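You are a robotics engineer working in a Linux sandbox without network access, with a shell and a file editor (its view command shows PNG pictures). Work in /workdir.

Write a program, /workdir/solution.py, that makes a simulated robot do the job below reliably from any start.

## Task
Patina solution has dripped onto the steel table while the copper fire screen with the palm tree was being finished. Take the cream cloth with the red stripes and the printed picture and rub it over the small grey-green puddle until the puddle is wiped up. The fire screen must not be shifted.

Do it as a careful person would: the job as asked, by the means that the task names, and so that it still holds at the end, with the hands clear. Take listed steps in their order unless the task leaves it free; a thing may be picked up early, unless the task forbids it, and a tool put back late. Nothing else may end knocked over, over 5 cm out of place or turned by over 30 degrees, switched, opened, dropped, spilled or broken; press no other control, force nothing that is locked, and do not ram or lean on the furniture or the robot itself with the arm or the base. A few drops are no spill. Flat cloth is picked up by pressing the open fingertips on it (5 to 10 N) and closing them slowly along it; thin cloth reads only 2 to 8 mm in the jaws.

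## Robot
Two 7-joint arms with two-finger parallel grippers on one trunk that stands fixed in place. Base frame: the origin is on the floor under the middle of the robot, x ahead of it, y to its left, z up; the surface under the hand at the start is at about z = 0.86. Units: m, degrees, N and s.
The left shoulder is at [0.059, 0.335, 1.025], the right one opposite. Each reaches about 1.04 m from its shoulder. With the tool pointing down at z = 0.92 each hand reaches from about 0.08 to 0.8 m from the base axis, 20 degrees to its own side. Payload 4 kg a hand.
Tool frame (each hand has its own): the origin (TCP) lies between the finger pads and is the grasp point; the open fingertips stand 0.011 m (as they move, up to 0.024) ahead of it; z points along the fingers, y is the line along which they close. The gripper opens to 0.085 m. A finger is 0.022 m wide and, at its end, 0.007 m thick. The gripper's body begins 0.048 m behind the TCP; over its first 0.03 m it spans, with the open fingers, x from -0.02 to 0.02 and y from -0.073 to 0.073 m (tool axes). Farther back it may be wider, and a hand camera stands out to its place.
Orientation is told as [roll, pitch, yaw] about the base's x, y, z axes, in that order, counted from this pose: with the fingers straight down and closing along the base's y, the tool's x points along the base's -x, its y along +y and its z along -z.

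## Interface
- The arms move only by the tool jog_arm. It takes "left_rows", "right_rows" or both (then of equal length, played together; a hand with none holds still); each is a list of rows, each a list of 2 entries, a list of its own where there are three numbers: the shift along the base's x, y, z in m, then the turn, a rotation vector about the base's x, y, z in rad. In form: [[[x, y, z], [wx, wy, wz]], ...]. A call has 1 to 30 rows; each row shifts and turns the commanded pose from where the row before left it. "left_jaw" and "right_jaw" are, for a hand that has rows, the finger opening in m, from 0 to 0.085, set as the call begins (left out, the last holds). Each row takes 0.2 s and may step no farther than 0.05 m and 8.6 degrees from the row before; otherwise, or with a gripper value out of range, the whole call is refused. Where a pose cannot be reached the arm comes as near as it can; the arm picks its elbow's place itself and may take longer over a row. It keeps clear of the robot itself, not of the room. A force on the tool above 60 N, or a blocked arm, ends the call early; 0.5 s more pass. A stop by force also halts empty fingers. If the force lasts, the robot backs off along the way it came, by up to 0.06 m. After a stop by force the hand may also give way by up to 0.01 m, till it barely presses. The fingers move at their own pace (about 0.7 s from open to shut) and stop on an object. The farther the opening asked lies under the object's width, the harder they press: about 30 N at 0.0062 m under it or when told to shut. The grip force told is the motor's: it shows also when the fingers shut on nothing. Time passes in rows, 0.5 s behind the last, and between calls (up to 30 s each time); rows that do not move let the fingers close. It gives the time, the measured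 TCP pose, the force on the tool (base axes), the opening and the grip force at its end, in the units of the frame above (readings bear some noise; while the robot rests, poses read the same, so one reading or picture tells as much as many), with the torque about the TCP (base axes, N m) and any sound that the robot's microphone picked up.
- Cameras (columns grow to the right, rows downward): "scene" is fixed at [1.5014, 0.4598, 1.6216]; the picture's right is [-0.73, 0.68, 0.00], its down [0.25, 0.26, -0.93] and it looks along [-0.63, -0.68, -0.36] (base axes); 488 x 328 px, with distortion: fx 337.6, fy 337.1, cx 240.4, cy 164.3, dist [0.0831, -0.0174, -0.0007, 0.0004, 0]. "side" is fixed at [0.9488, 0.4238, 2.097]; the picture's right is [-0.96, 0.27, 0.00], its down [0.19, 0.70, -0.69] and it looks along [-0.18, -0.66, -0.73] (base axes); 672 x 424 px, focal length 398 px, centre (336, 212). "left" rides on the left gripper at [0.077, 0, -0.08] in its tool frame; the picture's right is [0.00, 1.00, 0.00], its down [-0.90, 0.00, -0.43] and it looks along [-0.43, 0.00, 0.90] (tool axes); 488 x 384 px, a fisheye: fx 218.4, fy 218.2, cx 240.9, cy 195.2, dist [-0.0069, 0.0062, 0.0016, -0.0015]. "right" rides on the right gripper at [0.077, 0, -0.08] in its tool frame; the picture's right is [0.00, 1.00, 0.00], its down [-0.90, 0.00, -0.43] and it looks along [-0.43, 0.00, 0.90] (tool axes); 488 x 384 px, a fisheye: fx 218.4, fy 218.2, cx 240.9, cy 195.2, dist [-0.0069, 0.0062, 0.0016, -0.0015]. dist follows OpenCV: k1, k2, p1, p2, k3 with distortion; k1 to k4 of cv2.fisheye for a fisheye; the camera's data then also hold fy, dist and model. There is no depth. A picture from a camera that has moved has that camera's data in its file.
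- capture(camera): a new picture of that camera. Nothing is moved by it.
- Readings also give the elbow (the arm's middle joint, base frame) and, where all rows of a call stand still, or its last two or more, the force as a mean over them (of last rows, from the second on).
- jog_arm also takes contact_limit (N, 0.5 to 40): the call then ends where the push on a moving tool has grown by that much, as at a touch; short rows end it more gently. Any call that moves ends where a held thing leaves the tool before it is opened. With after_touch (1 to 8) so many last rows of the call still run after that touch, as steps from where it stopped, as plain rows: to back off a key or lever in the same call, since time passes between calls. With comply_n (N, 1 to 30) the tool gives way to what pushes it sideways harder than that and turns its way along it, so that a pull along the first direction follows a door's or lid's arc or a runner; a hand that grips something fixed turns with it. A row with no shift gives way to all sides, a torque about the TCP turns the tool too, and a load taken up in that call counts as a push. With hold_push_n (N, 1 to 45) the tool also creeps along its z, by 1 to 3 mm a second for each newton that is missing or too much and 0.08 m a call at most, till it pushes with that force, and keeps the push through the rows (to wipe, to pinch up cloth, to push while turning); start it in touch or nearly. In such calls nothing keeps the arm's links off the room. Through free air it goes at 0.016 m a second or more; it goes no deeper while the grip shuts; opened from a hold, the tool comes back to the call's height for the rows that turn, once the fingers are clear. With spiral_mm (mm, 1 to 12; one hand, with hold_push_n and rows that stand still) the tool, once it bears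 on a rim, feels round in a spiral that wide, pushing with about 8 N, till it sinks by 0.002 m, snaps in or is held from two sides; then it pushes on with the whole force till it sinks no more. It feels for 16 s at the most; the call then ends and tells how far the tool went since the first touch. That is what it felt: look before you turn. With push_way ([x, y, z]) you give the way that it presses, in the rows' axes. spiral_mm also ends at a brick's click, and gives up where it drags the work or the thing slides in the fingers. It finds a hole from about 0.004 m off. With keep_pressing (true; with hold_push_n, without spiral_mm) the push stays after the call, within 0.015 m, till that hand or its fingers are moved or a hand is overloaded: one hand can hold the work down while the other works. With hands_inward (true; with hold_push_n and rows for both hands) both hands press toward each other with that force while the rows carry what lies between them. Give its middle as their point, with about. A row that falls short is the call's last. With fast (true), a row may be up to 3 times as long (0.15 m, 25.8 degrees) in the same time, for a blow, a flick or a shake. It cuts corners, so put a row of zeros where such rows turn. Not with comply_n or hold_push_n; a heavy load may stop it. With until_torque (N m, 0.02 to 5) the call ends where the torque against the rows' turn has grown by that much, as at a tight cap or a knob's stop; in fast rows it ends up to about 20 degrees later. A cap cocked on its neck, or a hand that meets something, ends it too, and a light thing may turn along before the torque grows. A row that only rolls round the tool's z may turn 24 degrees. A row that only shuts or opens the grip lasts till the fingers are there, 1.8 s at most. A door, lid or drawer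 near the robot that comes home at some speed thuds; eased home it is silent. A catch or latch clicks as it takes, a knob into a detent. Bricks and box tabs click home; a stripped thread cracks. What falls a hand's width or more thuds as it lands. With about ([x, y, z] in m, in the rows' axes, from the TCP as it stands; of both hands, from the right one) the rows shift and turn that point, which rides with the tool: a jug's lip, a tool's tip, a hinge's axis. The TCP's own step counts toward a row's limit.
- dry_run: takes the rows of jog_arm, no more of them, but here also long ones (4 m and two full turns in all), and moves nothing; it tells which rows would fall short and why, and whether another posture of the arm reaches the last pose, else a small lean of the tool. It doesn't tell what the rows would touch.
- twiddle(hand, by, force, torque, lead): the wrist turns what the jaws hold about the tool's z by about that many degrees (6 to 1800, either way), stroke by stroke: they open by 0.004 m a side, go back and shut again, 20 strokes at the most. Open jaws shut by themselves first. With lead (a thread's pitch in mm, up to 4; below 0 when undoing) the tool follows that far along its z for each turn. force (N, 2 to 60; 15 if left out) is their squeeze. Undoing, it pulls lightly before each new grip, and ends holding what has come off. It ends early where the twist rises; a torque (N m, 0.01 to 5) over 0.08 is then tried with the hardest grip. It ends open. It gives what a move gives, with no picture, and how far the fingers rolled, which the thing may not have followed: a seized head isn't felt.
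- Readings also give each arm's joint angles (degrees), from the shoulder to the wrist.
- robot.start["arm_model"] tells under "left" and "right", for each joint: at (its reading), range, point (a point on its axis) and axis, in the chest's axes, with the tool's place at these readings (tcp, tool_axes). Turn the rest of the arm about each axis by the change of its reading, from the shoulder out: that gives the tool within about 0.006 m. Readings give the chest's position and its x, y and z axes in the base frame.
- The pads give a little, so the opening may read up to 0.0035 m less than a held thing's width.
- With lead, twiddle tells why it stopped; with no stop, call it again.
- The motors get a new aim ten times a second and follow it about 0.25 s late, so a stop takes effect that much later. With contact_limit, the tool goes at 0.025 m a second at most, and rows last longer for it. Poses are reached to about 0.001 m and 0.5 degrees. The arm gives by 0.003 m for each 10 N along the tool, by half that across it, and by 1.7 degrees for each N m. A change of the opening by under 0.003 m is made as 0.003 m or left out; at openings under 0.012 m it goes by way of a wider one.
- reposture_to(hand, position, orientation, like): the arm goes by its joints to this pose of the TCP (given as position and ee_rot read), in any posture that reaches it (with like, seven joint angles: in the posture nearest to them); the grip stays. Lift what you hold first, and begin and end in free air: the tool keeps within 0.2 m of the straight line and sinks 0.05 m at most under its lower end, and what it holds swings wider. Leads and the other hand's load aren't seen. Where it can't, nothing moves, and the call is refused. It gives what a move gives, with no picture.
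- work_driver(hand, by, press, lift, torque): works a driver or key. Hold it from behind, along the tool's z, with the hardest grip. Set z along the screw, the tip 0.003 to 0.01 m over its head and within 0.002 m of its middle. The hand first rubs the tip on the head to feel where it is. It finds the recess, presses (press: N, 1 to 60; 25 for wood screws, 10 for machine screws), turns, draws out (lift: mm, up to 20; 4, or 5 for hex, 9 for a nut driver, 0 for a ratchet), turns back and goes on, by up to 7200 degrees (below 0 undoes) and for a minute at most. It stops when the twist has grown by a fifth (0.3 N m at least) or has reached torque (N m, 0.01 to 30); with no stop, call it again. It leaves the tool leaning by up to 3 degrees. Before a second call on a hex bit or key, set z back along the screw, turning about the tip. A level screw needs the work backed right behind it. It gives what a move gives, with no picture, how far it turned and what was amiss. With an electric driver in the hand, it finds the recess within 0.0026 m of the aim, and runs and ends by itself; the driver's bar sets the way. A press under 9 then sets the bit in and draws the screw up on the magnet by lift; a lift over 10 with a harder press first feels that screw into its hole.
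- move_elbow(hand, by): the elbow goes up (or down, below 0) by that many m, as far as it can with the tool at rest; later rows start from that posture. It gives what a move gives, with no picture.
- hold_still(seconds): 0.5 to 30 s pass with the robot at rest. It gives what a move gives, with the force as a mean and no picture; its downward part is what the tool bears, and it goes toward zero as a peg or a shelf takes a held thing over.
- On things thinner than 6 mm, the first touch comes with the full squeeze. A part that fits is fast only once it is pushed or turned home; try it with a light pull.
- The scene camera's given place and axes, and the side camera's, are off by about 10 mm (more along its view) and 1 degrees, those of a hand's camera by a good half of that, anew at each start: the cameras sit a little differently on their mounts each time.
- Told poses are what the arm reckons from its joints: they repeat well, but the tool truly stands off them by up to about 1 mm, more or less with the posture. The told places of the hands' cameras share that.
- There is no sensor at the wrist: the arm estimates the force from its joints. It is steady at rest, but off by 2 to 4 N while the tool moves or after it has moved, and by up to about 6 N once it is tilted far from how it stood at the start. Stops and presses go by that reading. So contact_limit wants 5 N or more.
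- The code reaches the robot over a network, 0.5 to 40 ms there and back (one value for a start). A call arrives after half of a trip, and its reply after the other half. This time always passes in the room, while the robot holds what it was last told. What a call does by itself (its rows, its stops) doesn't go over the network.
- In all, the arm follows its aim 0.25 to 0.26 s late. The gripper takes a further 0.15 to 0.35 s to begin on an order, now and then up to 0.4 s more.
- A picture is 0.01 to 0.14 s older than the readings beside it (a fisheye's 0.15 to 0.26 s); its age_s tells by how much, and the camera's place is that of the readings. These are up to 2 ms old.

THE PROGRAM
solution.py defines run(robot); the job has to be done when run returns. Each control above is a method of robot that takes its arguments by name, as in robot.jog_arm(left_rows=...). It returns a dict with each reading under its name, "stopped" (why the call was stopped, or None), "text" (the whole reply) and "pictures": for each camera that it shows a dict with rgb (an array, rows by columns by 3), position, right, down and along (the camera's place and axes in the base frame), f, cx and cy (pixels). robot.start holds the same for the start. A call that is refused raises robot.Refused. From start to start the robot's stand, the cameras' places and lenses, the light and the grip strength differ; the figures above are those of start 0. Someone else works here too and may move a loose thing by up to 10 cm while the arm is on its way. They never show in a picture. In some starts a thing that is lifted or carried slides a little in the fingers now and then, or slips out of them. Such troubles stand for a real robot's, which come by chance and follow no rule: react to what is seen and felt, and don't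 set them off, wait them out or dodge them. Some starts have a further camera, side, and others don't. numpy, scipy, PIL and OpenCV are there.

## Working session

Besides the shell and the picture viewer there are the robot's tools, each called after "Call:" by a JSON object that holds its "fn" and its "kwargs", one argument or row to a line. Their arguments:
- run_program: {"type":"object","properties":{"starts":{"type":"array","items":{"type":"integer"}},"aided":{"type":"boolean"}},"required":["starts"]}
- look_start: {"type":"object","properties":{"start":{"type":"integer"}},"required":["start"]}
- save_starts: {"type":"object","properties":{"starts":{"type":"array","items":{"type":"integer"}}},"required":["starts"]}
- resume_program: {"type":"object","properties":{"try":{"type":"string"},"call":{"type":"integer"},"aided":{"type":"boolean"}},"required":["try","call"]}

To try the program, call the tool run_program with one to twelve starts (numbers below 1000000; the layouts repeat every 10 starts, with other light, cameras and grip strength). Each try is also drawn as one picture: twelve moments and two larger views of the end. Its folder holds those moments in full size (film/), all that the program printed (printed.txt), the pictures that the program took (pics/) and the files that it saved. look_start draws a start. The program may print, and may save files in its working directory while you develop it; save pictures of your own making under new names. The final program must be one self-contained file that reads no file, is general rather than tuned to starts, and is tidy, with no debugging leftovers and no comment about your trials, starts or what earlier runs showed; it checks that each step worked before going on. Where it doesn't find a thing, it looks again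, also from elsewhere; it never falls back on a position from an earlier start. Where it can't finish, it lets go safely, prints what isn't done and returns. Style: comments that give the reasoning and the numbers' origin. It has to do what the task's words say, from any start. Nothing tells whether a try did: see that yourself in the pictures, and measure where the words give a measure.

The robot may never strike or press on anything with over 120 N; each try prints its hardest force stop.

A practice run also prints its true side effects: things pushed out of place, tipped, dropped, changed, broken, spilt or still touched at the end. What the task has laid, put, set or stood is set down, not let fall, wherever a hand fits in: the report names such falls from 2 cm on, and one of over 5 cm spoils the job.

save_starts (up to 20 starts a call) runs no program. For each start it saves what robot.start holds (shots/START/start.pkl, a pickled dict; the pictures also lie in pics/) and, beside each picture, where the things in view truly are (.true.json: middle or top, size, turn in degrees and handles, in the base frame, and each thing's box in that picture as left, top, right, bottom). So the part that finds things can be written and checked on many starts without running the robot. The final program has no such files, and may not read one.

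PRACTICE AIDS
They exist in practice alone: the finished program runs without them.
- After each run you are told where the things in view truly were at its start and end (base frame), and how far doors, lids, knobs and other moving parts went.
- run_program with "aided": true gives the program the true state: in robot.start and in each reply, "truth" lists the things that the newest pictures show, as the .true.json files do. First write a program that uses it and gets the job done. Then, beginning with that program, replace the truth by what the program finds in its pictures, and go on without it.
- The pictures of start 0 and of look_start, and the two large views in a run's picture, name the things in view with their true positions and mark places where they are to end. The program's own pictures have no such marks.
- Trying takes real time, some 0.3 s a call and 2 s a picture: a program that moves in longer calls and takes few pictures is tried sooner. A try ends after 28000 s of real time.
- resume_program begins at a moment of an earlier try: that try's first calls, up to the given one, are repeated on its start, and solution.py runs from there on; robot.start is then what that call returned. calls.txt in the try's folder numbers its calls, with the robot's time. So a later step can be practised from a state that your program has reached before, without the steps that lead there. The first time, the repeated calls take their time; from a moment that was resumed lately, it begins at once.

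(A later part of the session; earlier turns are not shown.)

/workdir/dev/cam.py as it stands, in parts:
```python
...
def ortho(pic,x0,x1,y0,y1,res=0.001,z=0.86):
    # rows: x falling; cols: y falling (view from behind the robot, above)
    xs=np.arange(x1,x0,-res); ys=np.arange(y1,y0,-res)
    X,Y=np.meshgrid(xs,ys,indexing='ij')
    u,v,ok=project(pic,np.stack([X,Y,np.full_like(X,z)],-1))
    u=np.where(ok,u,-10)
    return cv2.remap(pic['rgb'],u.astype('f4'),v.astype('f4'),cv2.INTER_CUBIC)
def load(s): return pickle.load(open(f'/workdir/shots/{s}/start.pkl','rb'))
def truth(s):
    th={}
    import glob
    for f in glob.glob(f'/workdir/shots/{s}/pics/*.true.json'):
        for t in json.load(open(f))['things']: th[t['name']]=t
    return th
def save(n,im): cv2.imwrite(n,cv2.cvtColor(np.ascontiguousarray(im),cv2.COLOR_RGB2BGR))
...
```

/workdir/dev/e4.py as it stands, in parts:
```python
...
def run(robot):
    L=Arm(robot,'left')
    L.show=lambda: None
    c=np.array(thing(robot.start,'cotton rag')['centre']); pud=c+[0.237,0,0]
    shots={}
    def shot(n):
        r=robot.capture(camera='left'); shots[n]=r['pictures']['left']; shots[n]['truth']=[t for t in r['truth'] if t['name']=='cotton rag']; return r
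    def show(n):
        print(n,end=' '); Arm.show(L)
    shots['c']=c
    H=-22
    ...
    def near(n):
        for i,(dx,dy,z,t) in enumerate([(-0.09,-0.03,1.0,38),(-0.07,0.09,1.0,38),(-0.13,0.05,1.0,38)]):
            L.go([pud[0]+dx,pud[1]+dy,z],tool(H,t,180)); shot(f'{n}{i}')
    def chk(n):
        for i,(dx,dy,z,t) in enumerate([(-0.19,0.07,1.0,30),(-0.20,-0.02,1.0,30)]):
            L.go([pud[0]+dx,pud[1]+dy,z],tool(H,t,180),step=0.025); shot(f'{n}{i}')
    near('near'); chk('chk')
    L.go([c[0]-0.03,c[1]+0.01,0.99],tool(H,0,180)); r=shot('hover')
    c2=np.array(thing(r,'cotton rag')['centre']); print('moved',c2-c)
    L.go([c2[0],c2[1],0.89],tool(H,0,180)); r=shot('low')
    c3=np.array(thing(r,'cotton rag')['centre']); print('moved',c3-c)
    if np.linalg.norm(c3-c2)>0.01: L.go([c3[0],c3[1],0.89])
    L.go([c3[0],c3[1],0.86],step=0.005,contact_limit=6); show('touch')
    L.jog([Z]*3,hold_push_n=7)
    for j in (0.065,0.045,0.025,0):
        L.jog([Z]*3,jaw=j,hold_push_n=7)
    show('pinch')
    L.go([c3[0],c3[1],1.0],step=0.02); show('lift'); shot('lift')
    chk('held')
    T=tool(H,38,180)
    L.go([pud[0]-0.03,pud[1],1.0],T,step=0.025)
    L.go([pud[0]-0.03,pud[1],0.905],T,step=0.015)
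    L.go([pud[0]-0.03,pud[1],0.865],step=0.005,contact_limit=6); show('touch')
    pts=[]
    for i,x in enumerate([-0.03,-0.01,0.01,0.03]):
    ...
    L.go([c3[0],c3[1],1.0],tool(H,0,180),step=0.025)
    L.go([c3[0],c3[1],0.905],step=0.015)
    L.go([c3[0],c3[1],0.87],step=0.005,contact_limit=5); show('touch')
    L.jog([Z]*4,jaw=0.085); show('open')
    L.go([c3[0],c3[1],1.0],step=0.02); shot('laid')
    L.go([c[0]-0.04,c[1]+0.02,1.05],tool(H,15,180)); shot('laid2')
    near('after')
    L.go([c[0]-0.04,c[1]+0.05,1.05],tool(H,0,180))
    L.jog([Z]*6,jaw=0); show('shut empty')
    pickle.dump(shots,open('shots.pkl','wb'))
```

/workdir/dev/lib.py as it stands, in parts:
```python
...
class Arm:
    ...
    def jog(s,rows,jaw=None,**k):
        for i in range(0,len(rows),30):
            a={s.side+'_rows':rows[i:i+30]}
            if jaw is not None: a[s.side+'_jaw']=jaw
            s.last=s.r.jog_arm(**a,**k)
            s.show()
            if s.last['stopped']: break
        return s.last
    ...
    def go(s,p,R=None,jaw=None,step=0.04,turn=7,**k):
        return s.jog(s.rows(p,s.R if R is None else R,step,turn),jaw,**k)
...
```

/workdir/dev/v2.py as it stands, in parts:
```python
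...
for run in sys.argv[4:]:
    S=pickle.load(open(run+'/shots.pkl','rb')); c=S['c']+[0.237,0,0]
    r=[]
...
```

View /workdir/pics/t.png

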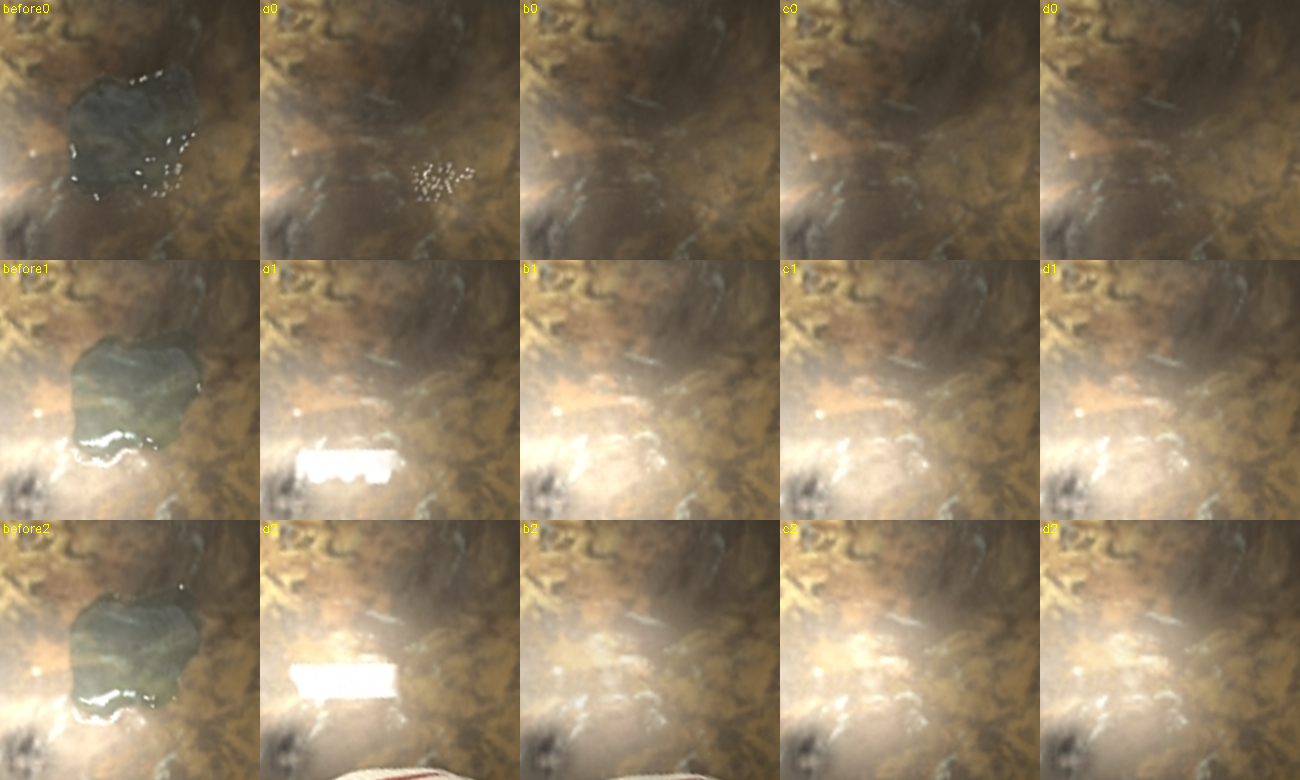

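```bash
cd /workdir; sed -n 22,32p runs/005_start3/calls.txt | tr '\n' ';'; cat > dev/e6.py <<'E'
Z=[[0,0,0],[0,0,0]]
def run(robot):
    L=Arm(robot,'left')
    def show():
        l=L.last; print(l['time'],l['left_position'][2],l['left_wrist_force'][2],l['left_width'],l['left_finger_force'],[x for x in l['text'].split('\n') if ':' not in x or x.split(':')[0] not in l][1:])
    L.show=show; show()
    L.jog([Z]*3,jaw=0,hold_push_n=7)
    L.jog([Z]*3,jaw=0)
    L.jog([Z]*3,jaw=0.015,hold_push_n=7)
    L.jog([Z]*3,jaw=0,hold_push_n=7)
    L.jog([Z]*3,jaw=0.015,hold_push_n=7)
    L.jog([Z]*4,jaw=0)
    L.go(L.p+[0,0,0.1],step=0.02)
E
cat dev/lib.py dev/e6.py > solution.py
```

```text
22 21.7 s jog_arm;23 21.7 s capture;24 23.5 s jog_arm;25 24.6 s jog_arm;26 26.3 s jog_arm;27 28.5 s jog_arm;28 30.6 s jog_arm;29 36.5 s jog_arm;30 38.2 s jog_arm;31 38.2 s capture;32 39.7 s jog_arm;
```

Call:
{"fn": "resume_program", "kwargs": {
  "try": "runs/005_start3",
  "call": 28
}}

```text
start 3: the program ran to its end; ended at 50 s after 7 calls; force stops 0; side effects: wax rag is still touched; wax rag was laid on the spill, not wiped over it; picture: runs/007_start3/film.png
truly, at the start (base frame, m): cotton rag middle [0.543, -0.038, 0.861], its own corners [[0.458, 0.058, 0.861], [0.472, -0.139, 0.862], [0.621, -0.131, 0.861], [0.607, 0.066, 0.861]], 100% lying open; copper fire screen middle [0.811, -0.469, 1.233], turned -118.0 degrees; abrasive rubber block middle [0.503, -0.282, 0.871], turned -83.0 degrees; wax tin lid middle [0.59, -0.37, 0.888], turned -90.0 degrees; paste wax tin middle [0.59, -0.37, 0.875], turned -90.0 degrees; brass wire brush middle [0.505, -0.489, 0.873], turned -90.0 degrees
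truly, at the end (base frame, m): cotton rag middle [0.539, -0.041, 0.937], its own corners [[0.467, -0.02, 0.898], [0.523, -0.05, 0.877], [0.579, -0.089, 0.892], [0.559, -0.041, 0.879]], 20% lying open; copper fire screen middle [0.811, -0.469, 1.233], turned -118.0 degrees; abrasive rubber block middle [0.503, -0.282, 0.871], turned -83.0 degrees; wax tin lid middle [0.59, -0.37, 0.888], turned -90.0 degrees; paste wax tin middle [0.59, -0.37, 0.875], turned -90.0 degrees; brass wire brush middle [0.505, -0.489, 0.873], turned -90.0 degrees
30.6 0.8851 7.5 0.0239 0.3 []
36.5 0.8855 7.4 0.0036 6.9 []
37.6 0.8855 7.4 0.0036 6.1 []
39.1 0.8856 7.2 0.0144 0.1 []
45.0 0.8855 7.0 0.004 2.9 []
46.5 0.8856 7.8 0.0148 0.1 []
48.6 0.8854 7.8 0.0029 32.2 []
50.1 0.9801 -0.4 0.0029 32.4 []
```

```bash
cd /workdir; python3 - <<'E'
s=open('dev/e4.py').read()
s=s.replace("""        print(n,end=' '); Arm.show(L)""","""        l=L.last; print(n,l['left_width'],l['left_finger_force'],l['stopped'] if n!='touch' else '',end='; ') if (n=='pinch' or (n in('lift','wiped') and (l['left_width']<0.002 or l['stopped']))) else None""")
s=s.replace("""    for j in (0.065,0.045,0.025,0):
        L.jog([Z]*3,jaw=j,hold_push_n=7)
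""","""    for j in (0.067,0.05,0.032,0.015):
        L.jog([Z]*3,jaw=j,hold_push_n=7)
    L.jog([Z]*4,jaw=0)
""")
s=s.replace("print('moved',c2-c)","print('moved',c2-c) if np.abs(c2-c).max()>.003 else 0").replace("print('moved',c3-c)","print('moved3',c3-c) if np.abs(c3-c2).max()>.003 else 0")
s=s.replace("    L.show=lambda: None","    L.show=lambda: print('STOP',L.last['time'],L.last['stopped']) if L.last['stopped'] and 'as was asked' not in L.last['stopped'] else None")
s=s.replace("    L.jog([Z]*6,jaw=0); show('shut empty')\n","")
open('dev/e4.py','w').write(s)
E
cat dev/lib.py dev/e4.py > solution.py
```

```text
(no output)
```

Call:
{"fn": "run_program", "kwargs": {
  "starts": [4,5,6,7,8,9,10,11,12,13,14,16],
  "aided": true
}}

```text
start 4: the program ran to its end; ended at 82 s after 62 calls; force stops 0; side effects: none; picture: runs/008_start4/film.png
truly, at the start (base frame, m): cotton rag middle [0.593, 0.013, 0.861], its own corners [[0.508, 0.108, 0.861], [0.522, -0.089, 0.862], [0.671, -0.081, 0.861], [0.657, 0.116, 0.861]], 100% lying open; copper fire screen middle [0.861, -0.419, 1.233], turned -118.0 degrees; abrasive rubber block middle [0.553, -0.232, 0.871], turned -83.0 degrees; wax tin lid middle [0.64, -0.32, 0.888], turned -90.0 degrees; paste wax tin middle [0.64, -0.32, 0.875], turned -90.0 degrees; brass wire brush middle [0.555, -0.439, 0.873], turned -90.0 degrees
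truly, at the end (base frame, m): cotton rag middle [0.587, -0.003, 0.872], its own corners [[0.532, 0.014, 0.862], [0.575, -0.01, 0.861], [0.633, 0.024, 0.861], [0.595, -0.002, 0.861]], 25% lying open; copper fire screen middle [0.861, -0.419, 1.233], turned -118.0 degrees; abrasive rubber block middle [0.553, -0.232, 0.871], turned -83.0 degrees; wax tin lid middle [0.64, -0.32, 0.888], turned -90.0 degrees; paste wax tin middle [0.64, -0.32, 0.875], turned -90.0 degrees; brass wire brush middle [0.555, -0.439, 0.873], turned -90.0 degrees
pinch 0.0073 5.5 None;

start 5: the program ran to its end; ended at 76 s after 62 calls; force stops 0; side effects: none; picture: runs/008_start5/film.png
truly, at the start (base frame, m): cotton rag middle [0.543, 0.012, 0.861], its own corners [[0.458, 0.108, 0.861], [0.472, -0.089, 0.862], [0.621, -0.081, 0.861], [0.607, 0.116, 0.861]], 100% lying open; copper fire screen middle [0.811, -0.419, 1.233], turned -118.0 degrees; abrasive rubber block middle [0.503, -0.232, 0.871], turned -83.0 degrees; wax tin lid middle [0.59, -0.32, 0.888], turned -90.0 degrees; paste wax tin middle [0.59, -0.32, 0.875], turned -90.0 degrees; brass wire brush middle [0.505, -0.439, 0.873], turned -90.0 degrees
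truly, at the end (base frame, m): cotton rag middle [0.545, 0.028, 0.873], its own corners [[0.458, 0.015, 0.861], [0.537, 0.011, 0.863], [0.56, -0.016, 0.861], [0.559, 0.025, 0.863]], 26% lying open; copper fire screen middle [0.811, -0.419, 1.233], turned -118.0 degrees; abrasive rubber block middle [0.503, -0.232, 0.871], turned -83.0 degrees; wax tin lid middle [0.59, -0.32, 0.888], turned -90.0 degrees; paste wax tin middle [0.59, -0.32, 0.875], turned -90.0 degrees; brass wire brush middle [0.505, -0.439, 0.873], turned -90.0 degrees
pinch 0.0048 7.9 None;

start 6: the program ran to its end; ended at 78 s after 62 calls; force stops 0; side effects: none; picture: runs/008_start6/film.png
truly, at the start (base frame, m): cotton rag middle [0.493, 0.012, 0.861], its own corners [[0.408, 0.108, 0.861], [0.422, -0.089, 0.862], [0.571, -0.081, 0.861], [0.557, 0.116, 0.861]], 100% lying open; copper fire screen middle [0.761, -0.419, 1.233], turned -118.0 degrees; abrasive rubber block middle [0.453, -0.232, 0.871], turned -83.0 degrees; wax tin lid middle [0.54, -0.32, 0.888], turned -90.0 degrees; paste wax tin middle [0.54, -0.32, 0.875], turned -90.0 degrees; brass wire brush middle [0.455, -0.439, 0.873], turned -90.0 degrees
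truly, at the end (base frame, m): cotton rag middle [0.493, 0.009, 0.872], its own corners [[0.417, 0.045, 0.861], [0.472, -0.001, 0.861], [0.577, -0.011, 0.867], [0.514, 0.013, 0.862]], 31% lying open; copper fire screen middle [0.761, -0.419, 1.233], turned -118.0 degrees; abrasive rubber block middle [0.453, -0.232, 0.871], turned -83.0 degrees; wax tin lid middle [0.54, -0.32, 0.888], turned -90.0 degrees; paste wax tin middle [0.54, -0.32, 0.875], turned -90.0 degrees; brass wire brush middle [0.455, -0.439, 0.873], turned -90.0 degrees
pinch 0.0052 5.8 None;

start 7: the program ran to its end; ended at 75 s after 62 calls; force stops 0; side effects: none; picture: runs/008_start7/film.png
truly, at the start (base frame, m): cotton rag middle [0.543, -0.038, 0.861], its own corners [[0.458, 0.058, 0.861], [0.472, -0.139, 0.862], [0.621, -0.131, 0.861], [0.607, 0.066, 0.861]], 100% lying open; copper fire screen middle [0.811, -0.469, 1.233], turned -118.0 degrees; abrasive rubber block middle [0.503, -0.282, 0.871], turned -83.0 degrees; wax tin lid middle [0.59, -0.37, 0.888], turned -90.0 degrees; paste wax tin middle [0.59, -0.37, 0.875], turned -90.0 degrees; brass wire brush middle [0.505, -0.489, 0.873], turned -90.0 degrees
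truly, at the end (base frame, m): cotton rag middle [0.545, -0.018, 0.872], its own corners [[0.464, 0.025, 0.861], [0.528, -0.025, 0.861], [0.548, -0.056, 0.861], [0.56, -0.03, 0.861]], 29% lying open; copper fire screen middle [0.811, -0.469, 1.233], turned -118.0 degrees; abrasive rubber block middle [0.503, -0.282, 0.871], turned -83.0 degrees; wax tin lid middle [0.59, -0.37, 0.888], turned -90.0 degrees; paste wax tin middle [0.59, -0.37, 0.875], turned -90.0 degrees; brass wire brush middle [0.505, -0.489, 0.873], turned -90.0 degrees
pinch 0.0028 41.0 None;

start 8: the program ran to its end; ended at 81 s after 62 calls; force stops 0; side effects: none; picture: runs/008_start8/film.png
truly, at the start (base frame, m): cotton rag middle [0.593, 0.012, 0.861], its own corners [[0.508, 0.108, 0.861], [0.522, -0.089, 0.862], [0.671, -0.081, 0.861], [0.657, 0.116, 0.861]], 100% lying open; copper fire screen middle [0.861, -0.419, 1.233], turned -118.0 degrees; abrasive rubber block middle [0.553, -0.232, 0.871], turned -83.0 degrees; wax tin lid middle [0.64, -0.32, 0.888], turned -90.0 degrees; paste wax tin middle [0.64, -0.32, 0.875], turned -90.0 degrees; brass wire brush middle [0.555, -0.439, 0.873], turned -90.0 degrees
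truly, at the end (base frame, m): cotton rag middle [0.598, 0.031, 0.871], its own corners [[0.501, 0.032, 0.861], [0.589, 0.014, 0.862], [0.603, -0.018, 0.861], [0.609, 0.059, 0.861]], 33% lying open; copper fire screen middle [0.861, -0.419, 1.233], turned -118.0 degrees; abrasive rubber block middle [0.553, -0.232, 0.871], turned -83.0 degrees; wax tin lid middle [0.64, -0.32, 0.888], turned -90.0 degrees; paste wax tin middle [0.64, -0.32, 0.875], turned -90.0 degrees; brass wire brush middle [0.555, -0.439, 0.873], turned -90.0 degrees
pinch 0.0032 18.3 None;

start 9: the program ran to its end; ended at 76 s after 62 calls; force stops 0; side effects: none; picture: runs/008_start9/film.png
truly, at the start (base frame, m): cotton rag middle [0.543, 0.012, 0.861], its own corners [[0.458, 0.108, 0.861], [0.472, -0.089, 0.862], [0.621, -0.081, 0.861], [0.607, 0.116, 0.861]], 100% lying open; copper fire screen middle [0.811, -0.419, 1.233], turned -118.0 degrees; abrasive rubber block middle [0.503, -0.232, 0.871], turned -83.0 degrees; wax tin lid middle [0.59, -0.32, 0.888], turned -90.0 degrees; paste wax tin middle [0.59, -0.32, 0.875], turned -90.0 degrees; brass wire brush middle [0.505, -0.439, 0.873], turned -90.0 degrees
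truly, at the end (base frame, m): cotton rag middle [0.535, -0.006, 0.871], its own corners [[0.485, 0.008, 0.861], [0.542, -0.024, 0.861], [0.569, 0.002, 0.861], [0.556, -0.012, 0.861]], 29% lying open; copper fire screen middle [0.811, -0.419, 1.233], turned -118.0 degrees; abrasive rubber block middle [0.503, -0.232, 0.871], turned -83.0 degrees; wax tin lid middle [0.59, -0.32, 0.888], turned -90.0 degrees; paste wax tin middle [0.59, -0.32, 0.875], turned -90.0 degrees; brass wire brush middle [0.505, -0.439, 0.873], turned -90.0 degrees
pinch 0.0051 2.2 None;

start 10: the program ran to its end; ended at 74 s after 62 calls; force stops 0; side effects: none; picture: runs/008_start10/film.png
truly, at the start (base frame, m): cotton rag middle [0.593, 0.012, 0.861], its own corners [[0.508, 0.108, 0.861], [0.522, -0.089, 0.862], [0.671, -0.081, 0.861], [0.657, 0.116, 0.861]], 100% lying open; copper fire screen middle [0.861, -0.419, 1.233], turned -118.0 degrees; abrasive rubber block middle [0.553, -0.232, 0.871], turned -83.0 degrees; wax tin lid middle [0.64, -0.32, 0.888], turned -90.0 degrees; paste wax tin middle [0.64, -0.32, 0.875], turned -90.0 degrees; brass wire brush middle [0.555, -0.439, 0.873], turned -90.0 degrees
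truly, at the end (base frame, m): cotton rag middle [0.595, 0.027, 0.871], its own corners [[0.514, 0.038, 0.862], [0.591, -0.001, 0.868], [0.61, -0.02, 0.861], [0.611, 0.022, 0.862]], 28% lying open; copper fire screen middle [0.861, -0.419, 1.233], turned -118.0 degrees; abrasive rubber block middle [0.553, -0.232, 0.871], turned -83.0 degrees; wax tin lid middle [0.64, -0.32, 0.888], turned -90.0 degrees; paste wax tin middle [0.64, -0.32, 0.875], turned -90.0 degrees; brass wire brush middle [0.555, -0.439, 0.873], turned -90.0 degrees
pinch 0.0029 38.5 None;

start 11: the program ran to its end; ended at 76 s after 62 calls; force stops 0; side effects: none; picture: runs/008_start11/film.png
truly, at the start (base frame, m): cotton rag middle [0.543, 0.012, 0.861], its own corners [[0.458, 0.108, 0.861], [0.472, -0.089, 0.862], [0.621, -0.081, 0.861], [0.607, 0.116, 0.861]], 100% lying open; copper fire screen middle [0.811, -0.419, 1.233], turned -118.0 degrees; abrasive rubber block middle [0.503, -0.232, 0.871], turned -83.0 degrees; wax tin lid middle [0.59, -0.32, 0.888], turned -90.0 degrees; paste wax tin middle [0.59, -0.32, 0.875], turned -90.0 degrees; brass wire brush middle [0.505, -0.439, 0.873], turned -90.0 degrees
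truly, at the end (base frame, m): cotton rag middle [0.54, 0.012, 0.873], its own corners [[0.464, 0.062, 0.861], [0.517, -0.009, 0.861], [0.574, -0.04, 0.862], [0.567, 0.015, 0.862]], 35% lying open; copper fire screen middle [0.811, -0.419, 1.233], turned -118.0 degrees; abrasive rubber block middle [0.503, -0.232, 0.871], turned -83.0 degrees; wax tin lid middle [0.59, -0.32, 0.888], turned -90.0 degrees; paste wax tin middle [0.59, -0.32, 0.875], turned -90.0 degrees; brass wire brush middle [0.505, -0.439, 0.873], turned -90.0 degrees
pinch 0.0043 3.3 None;

start 12: the program ran to its end; ended at 79 s after 62 calls; force stops 0; side effects: none; picture: runs/008_start12/film.png
truly, at the start (base frame, m): cotton rag middle [0.493, 0.012, 0.861], its own corners [[0.408, 0.108, 0.861], [0.422, -0.089, 0.862], [0.571, -0.081, 0.861], [0.557, 0.116, 0.861]], 100% lying open; copper fire screen middle [0.761, -0.419, 1.233], turned -118.0 degrees; abrasive rubber block middle [0.453, -0.232, 0.871], turned -83.0 degrees; wax tin lid middle [0.54, -0.32, 0.888], turned -90.0 degrees; paste wax tin middle [0.54, -0.32, 0.875], turned -90.0 degrees; brass wire brush middle [0.455, -0.439, 0.873], turned -90.0 degrees
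truly, at the end (base frame, m): cotton rag middle [0.495, 0.022, 0.873], its own corners [[0.413, -0.005, 0.861], [0.485, 0.009, 0.862], [0.546, -0.007, 0.862], [0.513, 0.024, 0.861]], 24% lying open; copper fire screen middle [0.761, -0.419, 1.233], turned -118.0 degrees; abrasive rubber block middle [0.453, -0.232, 0.871], turned -83.0 degrees; wax tin lid middle [0.54, -0.32, 0.888], turned -90.0 degrees; paste wax tin middle [0.54, -0.32, 0.875], turned -90.0 degrees; brass wire brush middle [0.455, -0.439, 0.873], turned -90.0 degrees
pinch 0.0036 11.7 None;

start 13: the program ran to its end; ended at 77 s after 62 calls; force stops 0; side effects: none; picture: runs/008_start13/film.png
truly, at the start (base frame, m): cotton rag middle [0.543, -0.037, 0.861], its own corners [[0.458, 0.058, 0.861], [0.472, -0.139, 0.862], [0.621, -0.131, 0.861], [0.607, 0.066, 0.861]], 100% lying open; copper fire screen middle [0.811, -0.469, 1.233], turned -118.0 degrees; abrasive rubber block middle [0.503, -0.282, 0.871], turned -83.0 degrees; wax tin lid middle [0.59, -0.37, 0.888], turned -90.0 degrees; paste wax tin middle [0.59, -0.37, 0.875], turned -90.0 degrees; brass wire brush middle [0.505, -0.489, 0.873], turned -90.0 degrees
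truly, at the end (base frame, m): cotton rag middle [0.546, -0.02, 0.87], its own corners [[0.459, -0.002, 0.861], [0.525, -0.034, 0.861], [0.568, -0.055, 0.861], [0.569, -0.021, 0.861]], 28% lying open; copper fire screen middle [0.811, -0.469, 1.233], turned -118.0 degrees; abrasive rubber block middle [0.503, -0.282, 0.871], turned -83.0 degrees; wax tin lid middle [0.59, -0.37, 0.888], turned -90.0 degrees; paste wax tin middle [0.59, -0.37, 0.875], turned -90.0 degrees; brass wire brush middle [0.505, -0.489, 0.873], turned -90.0 degrees
pinch 0.0041 4.1 None;

start 14: the program ran to its end; ended at 81 s after 62 calls; force stops 0; side effects: none; picture: runs/008_start14/film.png
truly, at the start (base frame, m): cotton rag middle [0.593, 0.012, 0.861], its own corners [[0.508, 0.108, 0.861], [0.522, -0.089, 0.862], [0.671, -0.081, 0.861], [0.657, 0.116, 0.861]], 100% lying open; copper fire screen middle [0.861, -0.419, 1.233], turned -118.0 degrees; abrasive rubber block middle [0.553, -0.232, 0.871], turned -83.0 degrees; wax tin lid middle [0.64, -0.32, 0.888], turned -90.0 degrees; paste wax tin middle [0.64, -0.32, 0.875], turned -90.0 degrees; brass wire brush middle [0.555, -0.439, 0.873], turned -90.0 degrees
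truly, at the end (base frame, m): cotton rag middle [0.604, 0.025, 0.871], its own corners [[0.518, 0.017, 0.861], [0.583, 0.003, 0.862], [0.635, 0.009, 0.862], [0.62, 0.025, 0.861]], 31% lying open; copper fire screen middle [0.861, -0.419, 1.233], turned -118.0 degrees; abrasive rubber block middle [0.553, -0.232, 0.871], turned -83.0 degrees; wax tin lid middle [0.64, -0.32, 0.888], turned -90.0 degrees; paste wax tin middle [0.64, -0.32, 0.875], turned -90.0 degrees; brass wire brush middle [0.555, -0.439, 0.873], turned -90.0 degrees
pinch 0.0032 8.0 None;

start 16: the program ran to its end; ended at 73 s after 62 calls; force stops 0; side effects: none; picture: runs/008_start16/film.png
truly, at the start (base frame, m): cotton rag middle [0.493, 0.013, 0.861], its own corners [[0.408, 0.108, 0.861], [0.422, -0.089, 0.862], [0.571, -0.081, 0.861], [0.557, 0.116, 0.861]], 100% lying open; copper fire screen middle [0.761, -0.419, 1.233], turned -118.0 degrees; abrasive rubber block middle [0.453, -0.232, 0.871], turned -83.0 degrees; wax tin lid middle [0.54, -0.32, 0.888], turned -90.0 degrees; paste wax tin middle [0.54, -0.32, 0.875], turned -90.0 degrees; brass wire brush middle [0.455, -0.439, 0.873], turned -90.0 degrees
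truly, at the end (base frame, m): cotton rag middle [0.496, 0.036, 0.872], its own corners [[0.408, 0.07, 0.861], [0.487, 0.019, 0.864], [0.509, 0.001, 0.861], [0.51, 0.027, 0.861]], 28% lying open; copper fire screen middle [0.761, -0.419, 1.233], turned -118.0 degrees; abrasive rubber block middle [0.453, -0.232, 0.871], turned -83.0 degrees; wax tin lid middle [0.54, -0.32, 0.888], turned -90.0 degrees; paste wax tin middle [0.54, -0.32, 0.875], turned -90.0 degrees; brass wire brush middle [0.455, -0.439, 0.873], turned -90.0 degrees
pinch 0.0027 40.9 None;
```

```bash
cd /workdir; cat > dev/data.py <<'E'
import sys,glob; sys.path.insert(0,'/workdir/dev')
from cam import *
RUNS=sorted(glob.glob('/workdir/runs/005_*')+glob.glob('/workdir/runs/008_*'),key=lambda r:int(r.split('start')[-1]))
D={int(r.split('start')[-1]):pickle.load(open(r+'/shots.pkl','rb')) for r in RUNS}
def grid(l,n):
    l=list(l)
    while len(l)%n: l.append(np.zeros_like(l[0]))
    return np.vstack([np.hstack(l[i:i+n]) for i in range(0,len(l),n)])
def lab(im,t):
    im=np.ascontiguousarray(im); cv2.putText(im,str(t),(2,12),0,.4,(255,255,0)); return im
E
python3 - <<'E'
import sys; sys.path.insert(0,'dev')
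from data import *
ims=[]
for s,S in D.items():
    ims.append(lab(cv2.resize(S['far0' if s%2 else 'cloth']['rgb'],None,fx=.72,fy=.72,interpolation=cv2.INTER_AREA),s))
save('pics/t.png',grid(ims,4))
E
```

```text
(no output)
```

View /workdir/pics/t.png

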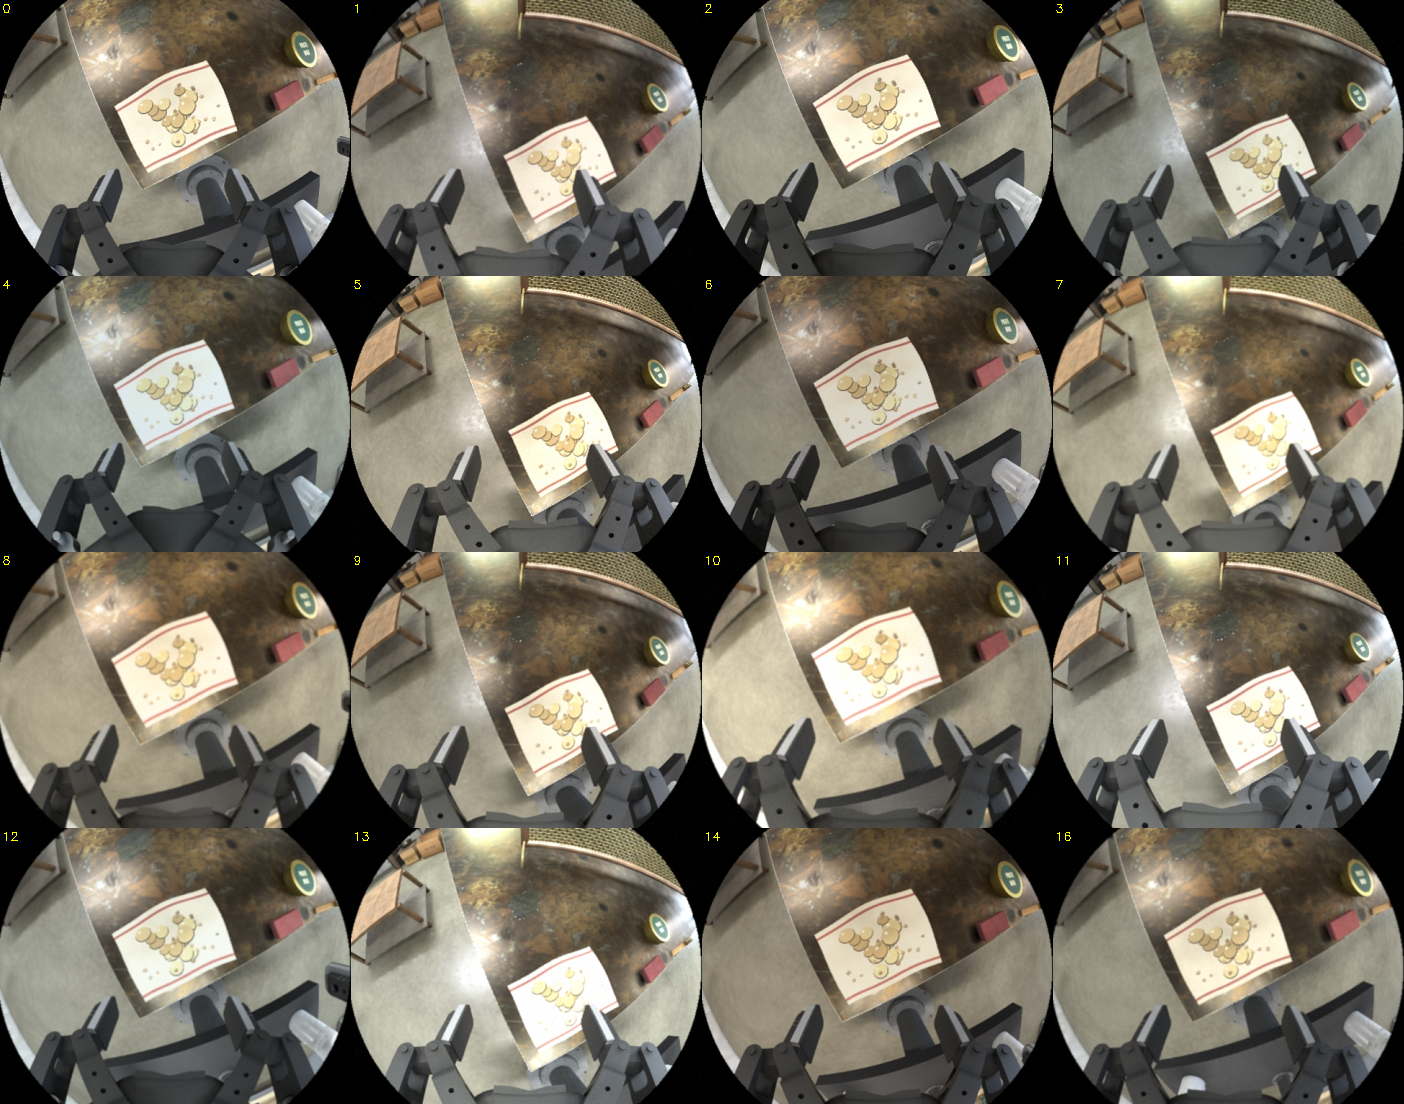

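```bash
cd /workdir; python3 - <<'E'
import sys; sys.path.insert(0,'dev')
from data import *
ims=[]
for s in [0,4,8,13,14]:
    S=D[s]; c=S['c']
    us=[];os_=[]
    for k in ['far0','far1','far2']:
        o=ortho(S[k],c[0]-.1,c[0]+.4999,c[1]-.35,c[1]+.2499,0.002).astype('f4')
        o=cv2.GaussianBlur(o,(0,0),1)
        u=np.log((o[...,1]+10)/(o[...,0]+10)); us.append(u); os_.append(o)
    um=np.median(us,0)
    g=lambda u: cv2.cvtColor(np.clip((u+0.3)*600,0,255).astype('u1'),cv2.COLOR_GRAY2RGB)
    ims.append(np.vstack([lab(np.median(os_,0).astype('u1'),s),g(us[2]),g(um)]))
    i,j=int((.4999-.237)/.002),int(.2499/.002)
    print(s,'puddle',um[i-8:i+8,j-8:j+8].mean().round(3),np.median(os_,0)[i-8:i+8,j-8:j+8].mean((0,1)).round(),'ring',np.percentile(um[i-35:i+35,j-35:j+35],[10,30,50,70]).round(3))
save('pics/t.png',np.hstack(ims))
E
```

```text
0 puddle -0.005 [121. 120. 102.] ring [-0.157 -0.136 -0.112 -0.077]
4 puddle 0.051 [102. 109.  98.] ring [-0.097 -0.078 -0.054 -0.024]
8 puddle -0.038 [119. 114.  93.] ring [-0.186 -0.165 -0.138 -0.101]
13 puddle 0.017 [135. 137. 122.] ring [-0.13  -0.111 -0.085 -0.049]
14 puddle -0.031 [98. 95. 78.] ring [-0.185 -0.163 -0.14  -0.1  ]
```

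View /workdir/pics/t.png

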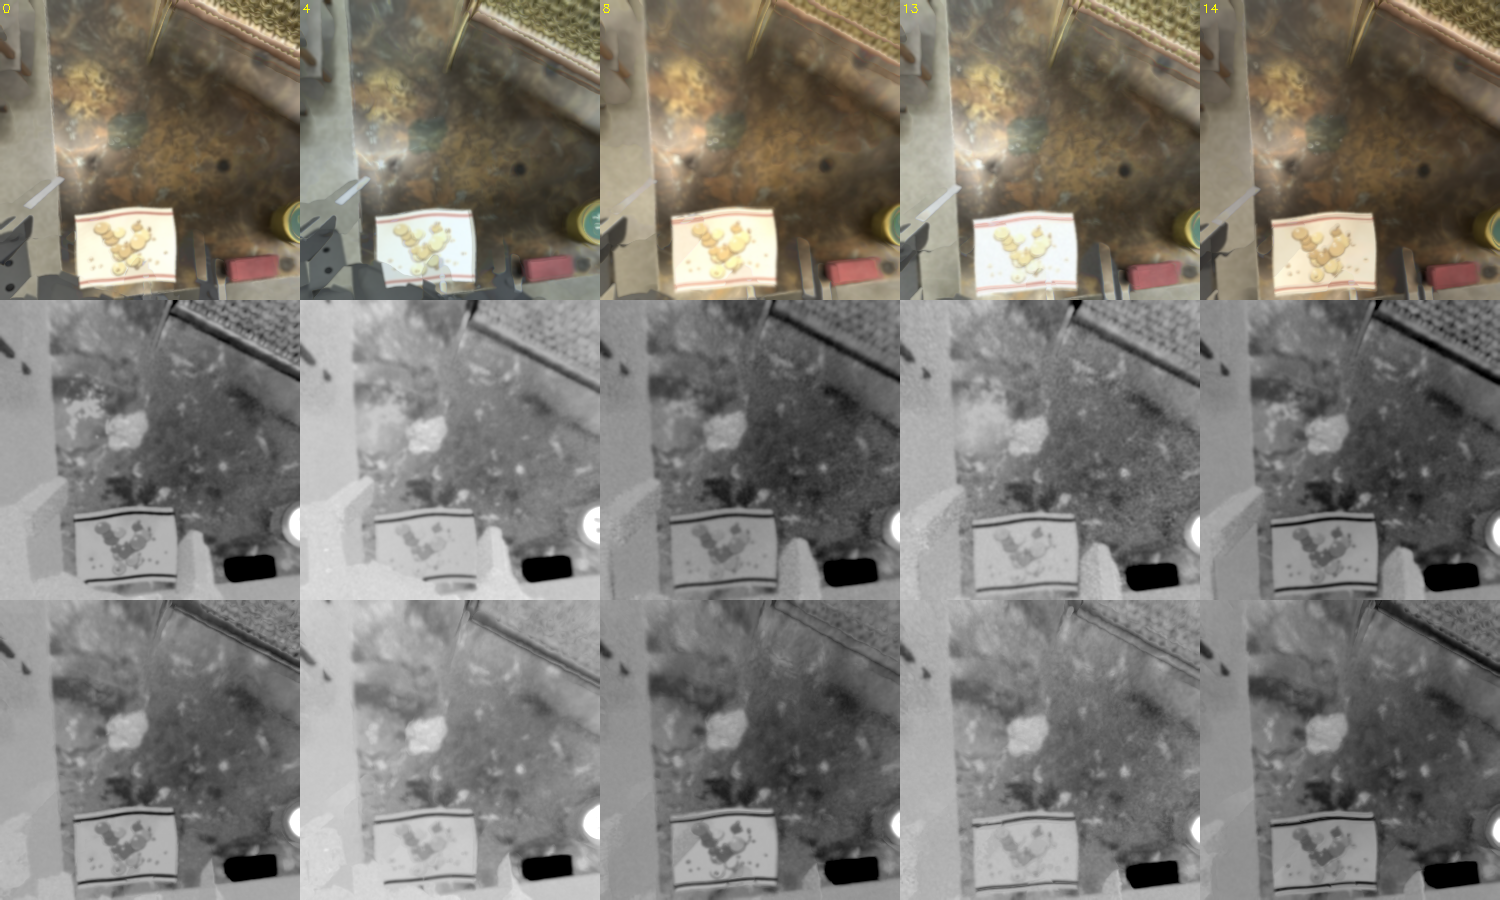

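```bash
cd /workdir; cat > dev/vis.py <<'E'
import cv2
import numpy as np
from scipy import ndimage

TABLE_Z = 0.86
CELL = 0.002
XS = np.arange(0.20, 1.10, CELL)
YS = np.arange(-0.55, 0.65, CELL)
GRID = np.stack(np.meshgrid(XS, YS, indexing="ij"), axis=-1)

def disc(radius):
    n = 2 * int(round(radius / CELL)) + 1
    return cv2.getStructuringElement(cv2.MORPH_ELLIPSE, (n, n))

def grown(mask, by):
    return cv2.distanceTransform((~mask).astype(np.uint8), cv2.DIST_L2, 5) * CELL <= by

def top_view(picture, height=0.0):
    rays = np.dstack([GRID, np.full(GRID.shape[:2], TABLE_Z + height)]) - picture["position"]
    x, y, z = (rays @ np.asarray(picture[axis]) for axis in ("right", "down", "along"))
    k = picture.get("dist", np.zeros(5))
    if picture.get("model") == "fisheye":
        r = np.maximum(np.hypot(x, y), 1e-9)
        angle = np.arctan2(r, z)
        scale = angle * np.polyval([k[3], k[2], k[1], k[0], 1], angle ** 2) / r
        seen = (angle < 1.0) & (y < 0.06 * z)
    else:
        z = np.maximum(z, 1e-3)
        r2 = (x * x + y * y) / z ** 2
        scale = (1 + k[0] * r2 + k[1] * r2 ** 2) / z
        seen = r2 < 1.5
    u = picture["f"] * x * scale + picture["cx"]
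    v = picture.get("fy", picture["f"]) * y * scale + picture["cy"]
    rows, columns = picture["rgb"].shape[:2]
    seen &= (u > 1) & (u < columns - 2) & (v > 1) & (v < rows - 2)
    u, v = (np.where(seen, w, 0).astype(np.float32) for w in (u, v))
    rgb = cv2.remap(np.ascontiguousarray(picture["rgb"]), u, v, cv2.INTER_LINEAR).astype(np.float32)
    rgb[~seen] = np.median(rgb[seen], axis=0) if seen.any() else 0
    return cv2.GaussianBlur(rgb, (0, 0), 0.8), seen

def cloth_mask(rgb, seen, dbg=None):
    log = np.log(rgb + 10)
    red = log[..., 0] + log[..., 2] - 2 * log[..., 1]
    line = cv2.morphologyEx(red, cv2.MORPH_TOPHAT, disc(0.012))
    light = rgb[..., 1]
    ground = cv2.morphologyEx(light, cv2.MORPH_CLOSE, disc(0.008))
    white = np.percentile(light[seen], 99.5)
    stripes = seen & (line > 0.10) & (log[..., 0] - log[..., 1] > 0.12) & (ground > 0.6 * white) & (ground - light > 0.08*white) & (rgb[...,0]>0.55*ground)
    if dbg is not None: dbg.update(stripes=stripes,line=line)
    pale = seen & (ground > 0.62 * white)
    pale = cv2.morphologyEx(pale.astype(np.uint8), cv2.MORPH_OPEN, disc(0.006)) > 0
    labels, n = ndimage.label(pale)
    if n == 0: return None
    votes = ndimage.sum_labels(stripes, labels, range(1, n + 1))
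    best = int(np.argmax(votes))
    if dbg is not None: dbg.update(votes=np.sort(votes)[::-1][:2]*CELL**2*1e4,pale=pale)
    if votes[best] * CELL ** 2 < 1e-4: return None
    piece = labels == best + 1
    hull = np.zeros(piece.shape, np.uint8)
    cv2.fillConvexPoly(hull, cv2.convexHull(cv2.findNonZero((stripes & piece).astype(np.uint8))), 1)
    return ndimage.binary_fill_holes(piece & grown(hull > 0, 0.04))
E
cat > dev/tc.py <<'E'
import sys; sys.path.insert(0,'dev')
from data import *
from vis import *
import collections
res=collections.defaultdict(list); bad=[]
def test(tag,s,p,tr,h=0):
    rgb,seen=top_view(p,h); dbg={}
    m=cloth_mask(rgb,seen,dbg)
    e=np.nan if m is None else np.linalg.norm(GRID[m].mean(0)-tr[:2])
    v=list(dbg.get('votes',[0,0]))+[0]
    res[tag].append((e,v[0],v[1],0 if m is None else m.sum()*CELL**2*1e4))
    im=rgb.astype('u1').copy(); im[dbg['stripes']]=(0,0,255)
    if m is not None: cv2.drawContours(im,cv2.findContours(m.astype('u1'),0,1)[0],-1,(0,255,0))
    i,j=int((tr[0]-XS[0])/CELL),int((tr[1]-YS[0])/CELL)
    return e,lab(im[i-90:i+90,j-100:j+100][::-1,::-1],f'{s} {tag} {e:.3f}')
ims=[]
for s,S in D.items():
    for k in ['cloth','hover','laid','laid2']:
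        e,im=test(k,s,S[k],np.array(S[k]['truth'][0]['centre']),0.01 if 'laid' in k else 0)
        if k=='laid2' or (k=='cloth' and s in (4,8,10,13,14)): ims.append(im)
for s in range(20):
    d=load(s); c=np.array(truth(s)['cotton rag']['centre'])
    for k,p in d['pictures'].items(): test(k,s,p,c)
for k,v in res.items():
    v=np.array(v); print(k,'miss',np.isnan(v[:,0]).sum(),'err',np.sort(v[:,0][~np.isnan(v[:,0])])[-4:].round(3),'votes',v[:,1].min().round(1),np.median(v[:,1]).round(1),'second',v[:,2].max().round(1),'area',v[:,3].min().round(),v[:,3].max().round())
save('pics/t.png',grid(ims,7))
E
python3 dev/tc.py
```

```text
cloth miss 0 err [0.015 0.015 0.021 0.088] votes 11.8 19.0 second 0.2 area 255.0 520.0
hover miss 0 err [0.011 0.011 0.011 0.017] votes 13.2 18.4 second 0.0 area 253.0 318.0
laid miss 0 err [0.026 0.027 0.028 0.028] votes 1.8 4.1 second 0.0 area 39.0 103.0
laid2 miss 0 err [0.034 0.042 0.043 0.045] votes 1.4 3.1 second 2.2 area 18.0 93.0
scene miss 18 err [0.008 0.027] votes 0.0 0.0 second 0.0 area 0.0 317.0
right miss 1 err [0.087 0.103 0.111 0.117] votes 0.3 5.3 second 0.5 area 0.0 294.0
left miss 3 err [0.059 0.067 0.09  0.1  ] votes 0.0 9.5 second 0.0 area 0.0 305.0
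side miss 4 err [0.03  0.256 0.299 0.312] votes 0.0 8.6 second 1.9 area 0.0 1619.0
```

View /workdir/pics/t.png

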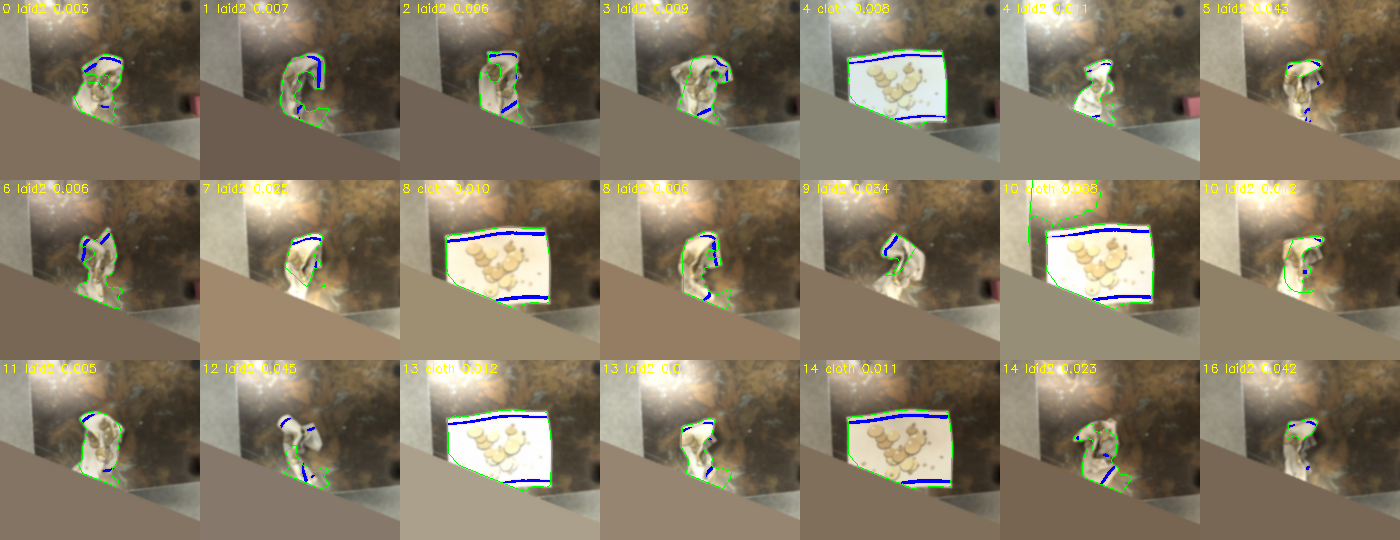

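```bash
cd /workdir; cat > dev/ts.py <<'E'
import sys; sys.path.insert(0,'dev')
from data import *
from vis import *
rows=[];crops=[]
def comps(tag,s,p,tr):
    rgb,seen=top_view(p,0)
    log=np.log(rgb+10); red=log[...,0]+log[...,2]-2*log[...,1]
    line=cv2.morphologyEx(red,cv2.MORPH_TOPHAT,disc(0.012))
    ground=cv2.morphologyEx(rgb,cv2.MORPH_CLOSE,disc(0.008))
    white=np.percentile(rgb[...,1][seen],99.5)
    st=seen&(line>0.10)&(log[...,0]-log[...,1]>0.12)&(ground[...,1]>0.4*white)&(ground[...,1]>1.12*rgb[...,1])
    L,n=ndimage.label(st,np.ones((3,3)))
    for i,sl in enumerate(ndimage.find_objects(L)):
        m=L[sl]==i+1
        if m.sum()<8: continue
        xy=GRID[sl][m].mean(0); true=np.linalg.norm(xy-tr[:2])<(0.125 if 'laid' not in tag else 0.11)
        g=ground[sl][m].mean(0); c=rgb[sl][m].mean(0)
        rows.append((true,'laid' in tag,m.sum()*.04,line[sl][m].mean(),red[sl][m].mean(),np.log(c[1]/c[2]),g[1]/white,c[0]/g[1],np.log(g[0]/g[1])))
        if not true:
            a,b=int((xy[0]-XS[0])/CELL),int((xy[1]-YS[0])/CELL)
            im=np.pad(rgb,((25,25),(25,25),(0,0)))[a:a+50,b:b+50].astype('u1'); crops.append((m.sum(),lab(cv2.resize(im,(100,100)),f'{s}{tag} {m.sum()}'),rows[-1]))
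for s,S in D.items():
    for k in ['cloth','hover','far0','far1','far2','near0','chk0','chk1','laid','laid2']:
        comps(k,s,S[k],np.array(S['laid']['truth'][0]['centre']) if 'laid' in k else S['c'])
R=np.array(rows,float); np.set_printoptions(precision=2,suppress=True,linewidth=150)
print('area line red g/b ground r/ground groundred')
for n,m in [('flat',(R[:,0]==1)&(R[:,1]==0)&(R[:,2]>1)),('laid',(R[:,0]==1)&(R[:,1]==1)),('false',R[:,0]==0)]:
    print(n,m.sum()); print(np.percentile(R[m,2:],[0,5,50,95,100],axis=0))
crops.sort(key=lambda c:-c[0]); save('pics/t.png',grid([c[1] for c in crops[:140:3]],12))
E
python3 dev/ts.py
```

```text
area line red g/b ground r/ground groundred
flat 119
[[ 1.16  0.13  0.06  0.02  0.86  0.86 -0.02]
 [ 2.16  0.15  0.08  0.04  0.88  0.88  0.  ]
 [ 7.32  0.19  0.13  0.1   0.96  0.93  0.03]
 [13.05  0.22  0.15  0.15  0.98  0.98  0.08]
 [13.6   0.23  0.17  0.17  0.99  1.01  0.11]]
laid 86
[[ 0.36  0.13 -0.01  0.05  0.48  0.76  0.01]
 [ 0.42  0.14  0.02  0.1   0.58  0.82  0.03]
 [ 1.24  0.17  0.08  0.14  0.81  0.92  0.08]
 [ 4.11  0.22  0.13  0.18  0.9   1.01  0.11]
 [ 6.04  0.24  0.14  0.21  0.94  1.05  0.19]]
false 254
[[ 0.32  0.1  -0.34 -0.03  0.4   0.43  0.05]
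 [ 0.32  0.12 -0.3   0.03  0.41  0.72  0.09]
 [ 0.48  0.14 -0.21  0.39  0.5   0.89  0.12]
 [ 1.86  0.29  0.34  0.5   0.61  1.15  0.38]
 [ 6.    0.45  0.43  0.54  0.95  1.29  0.5 ]]
```

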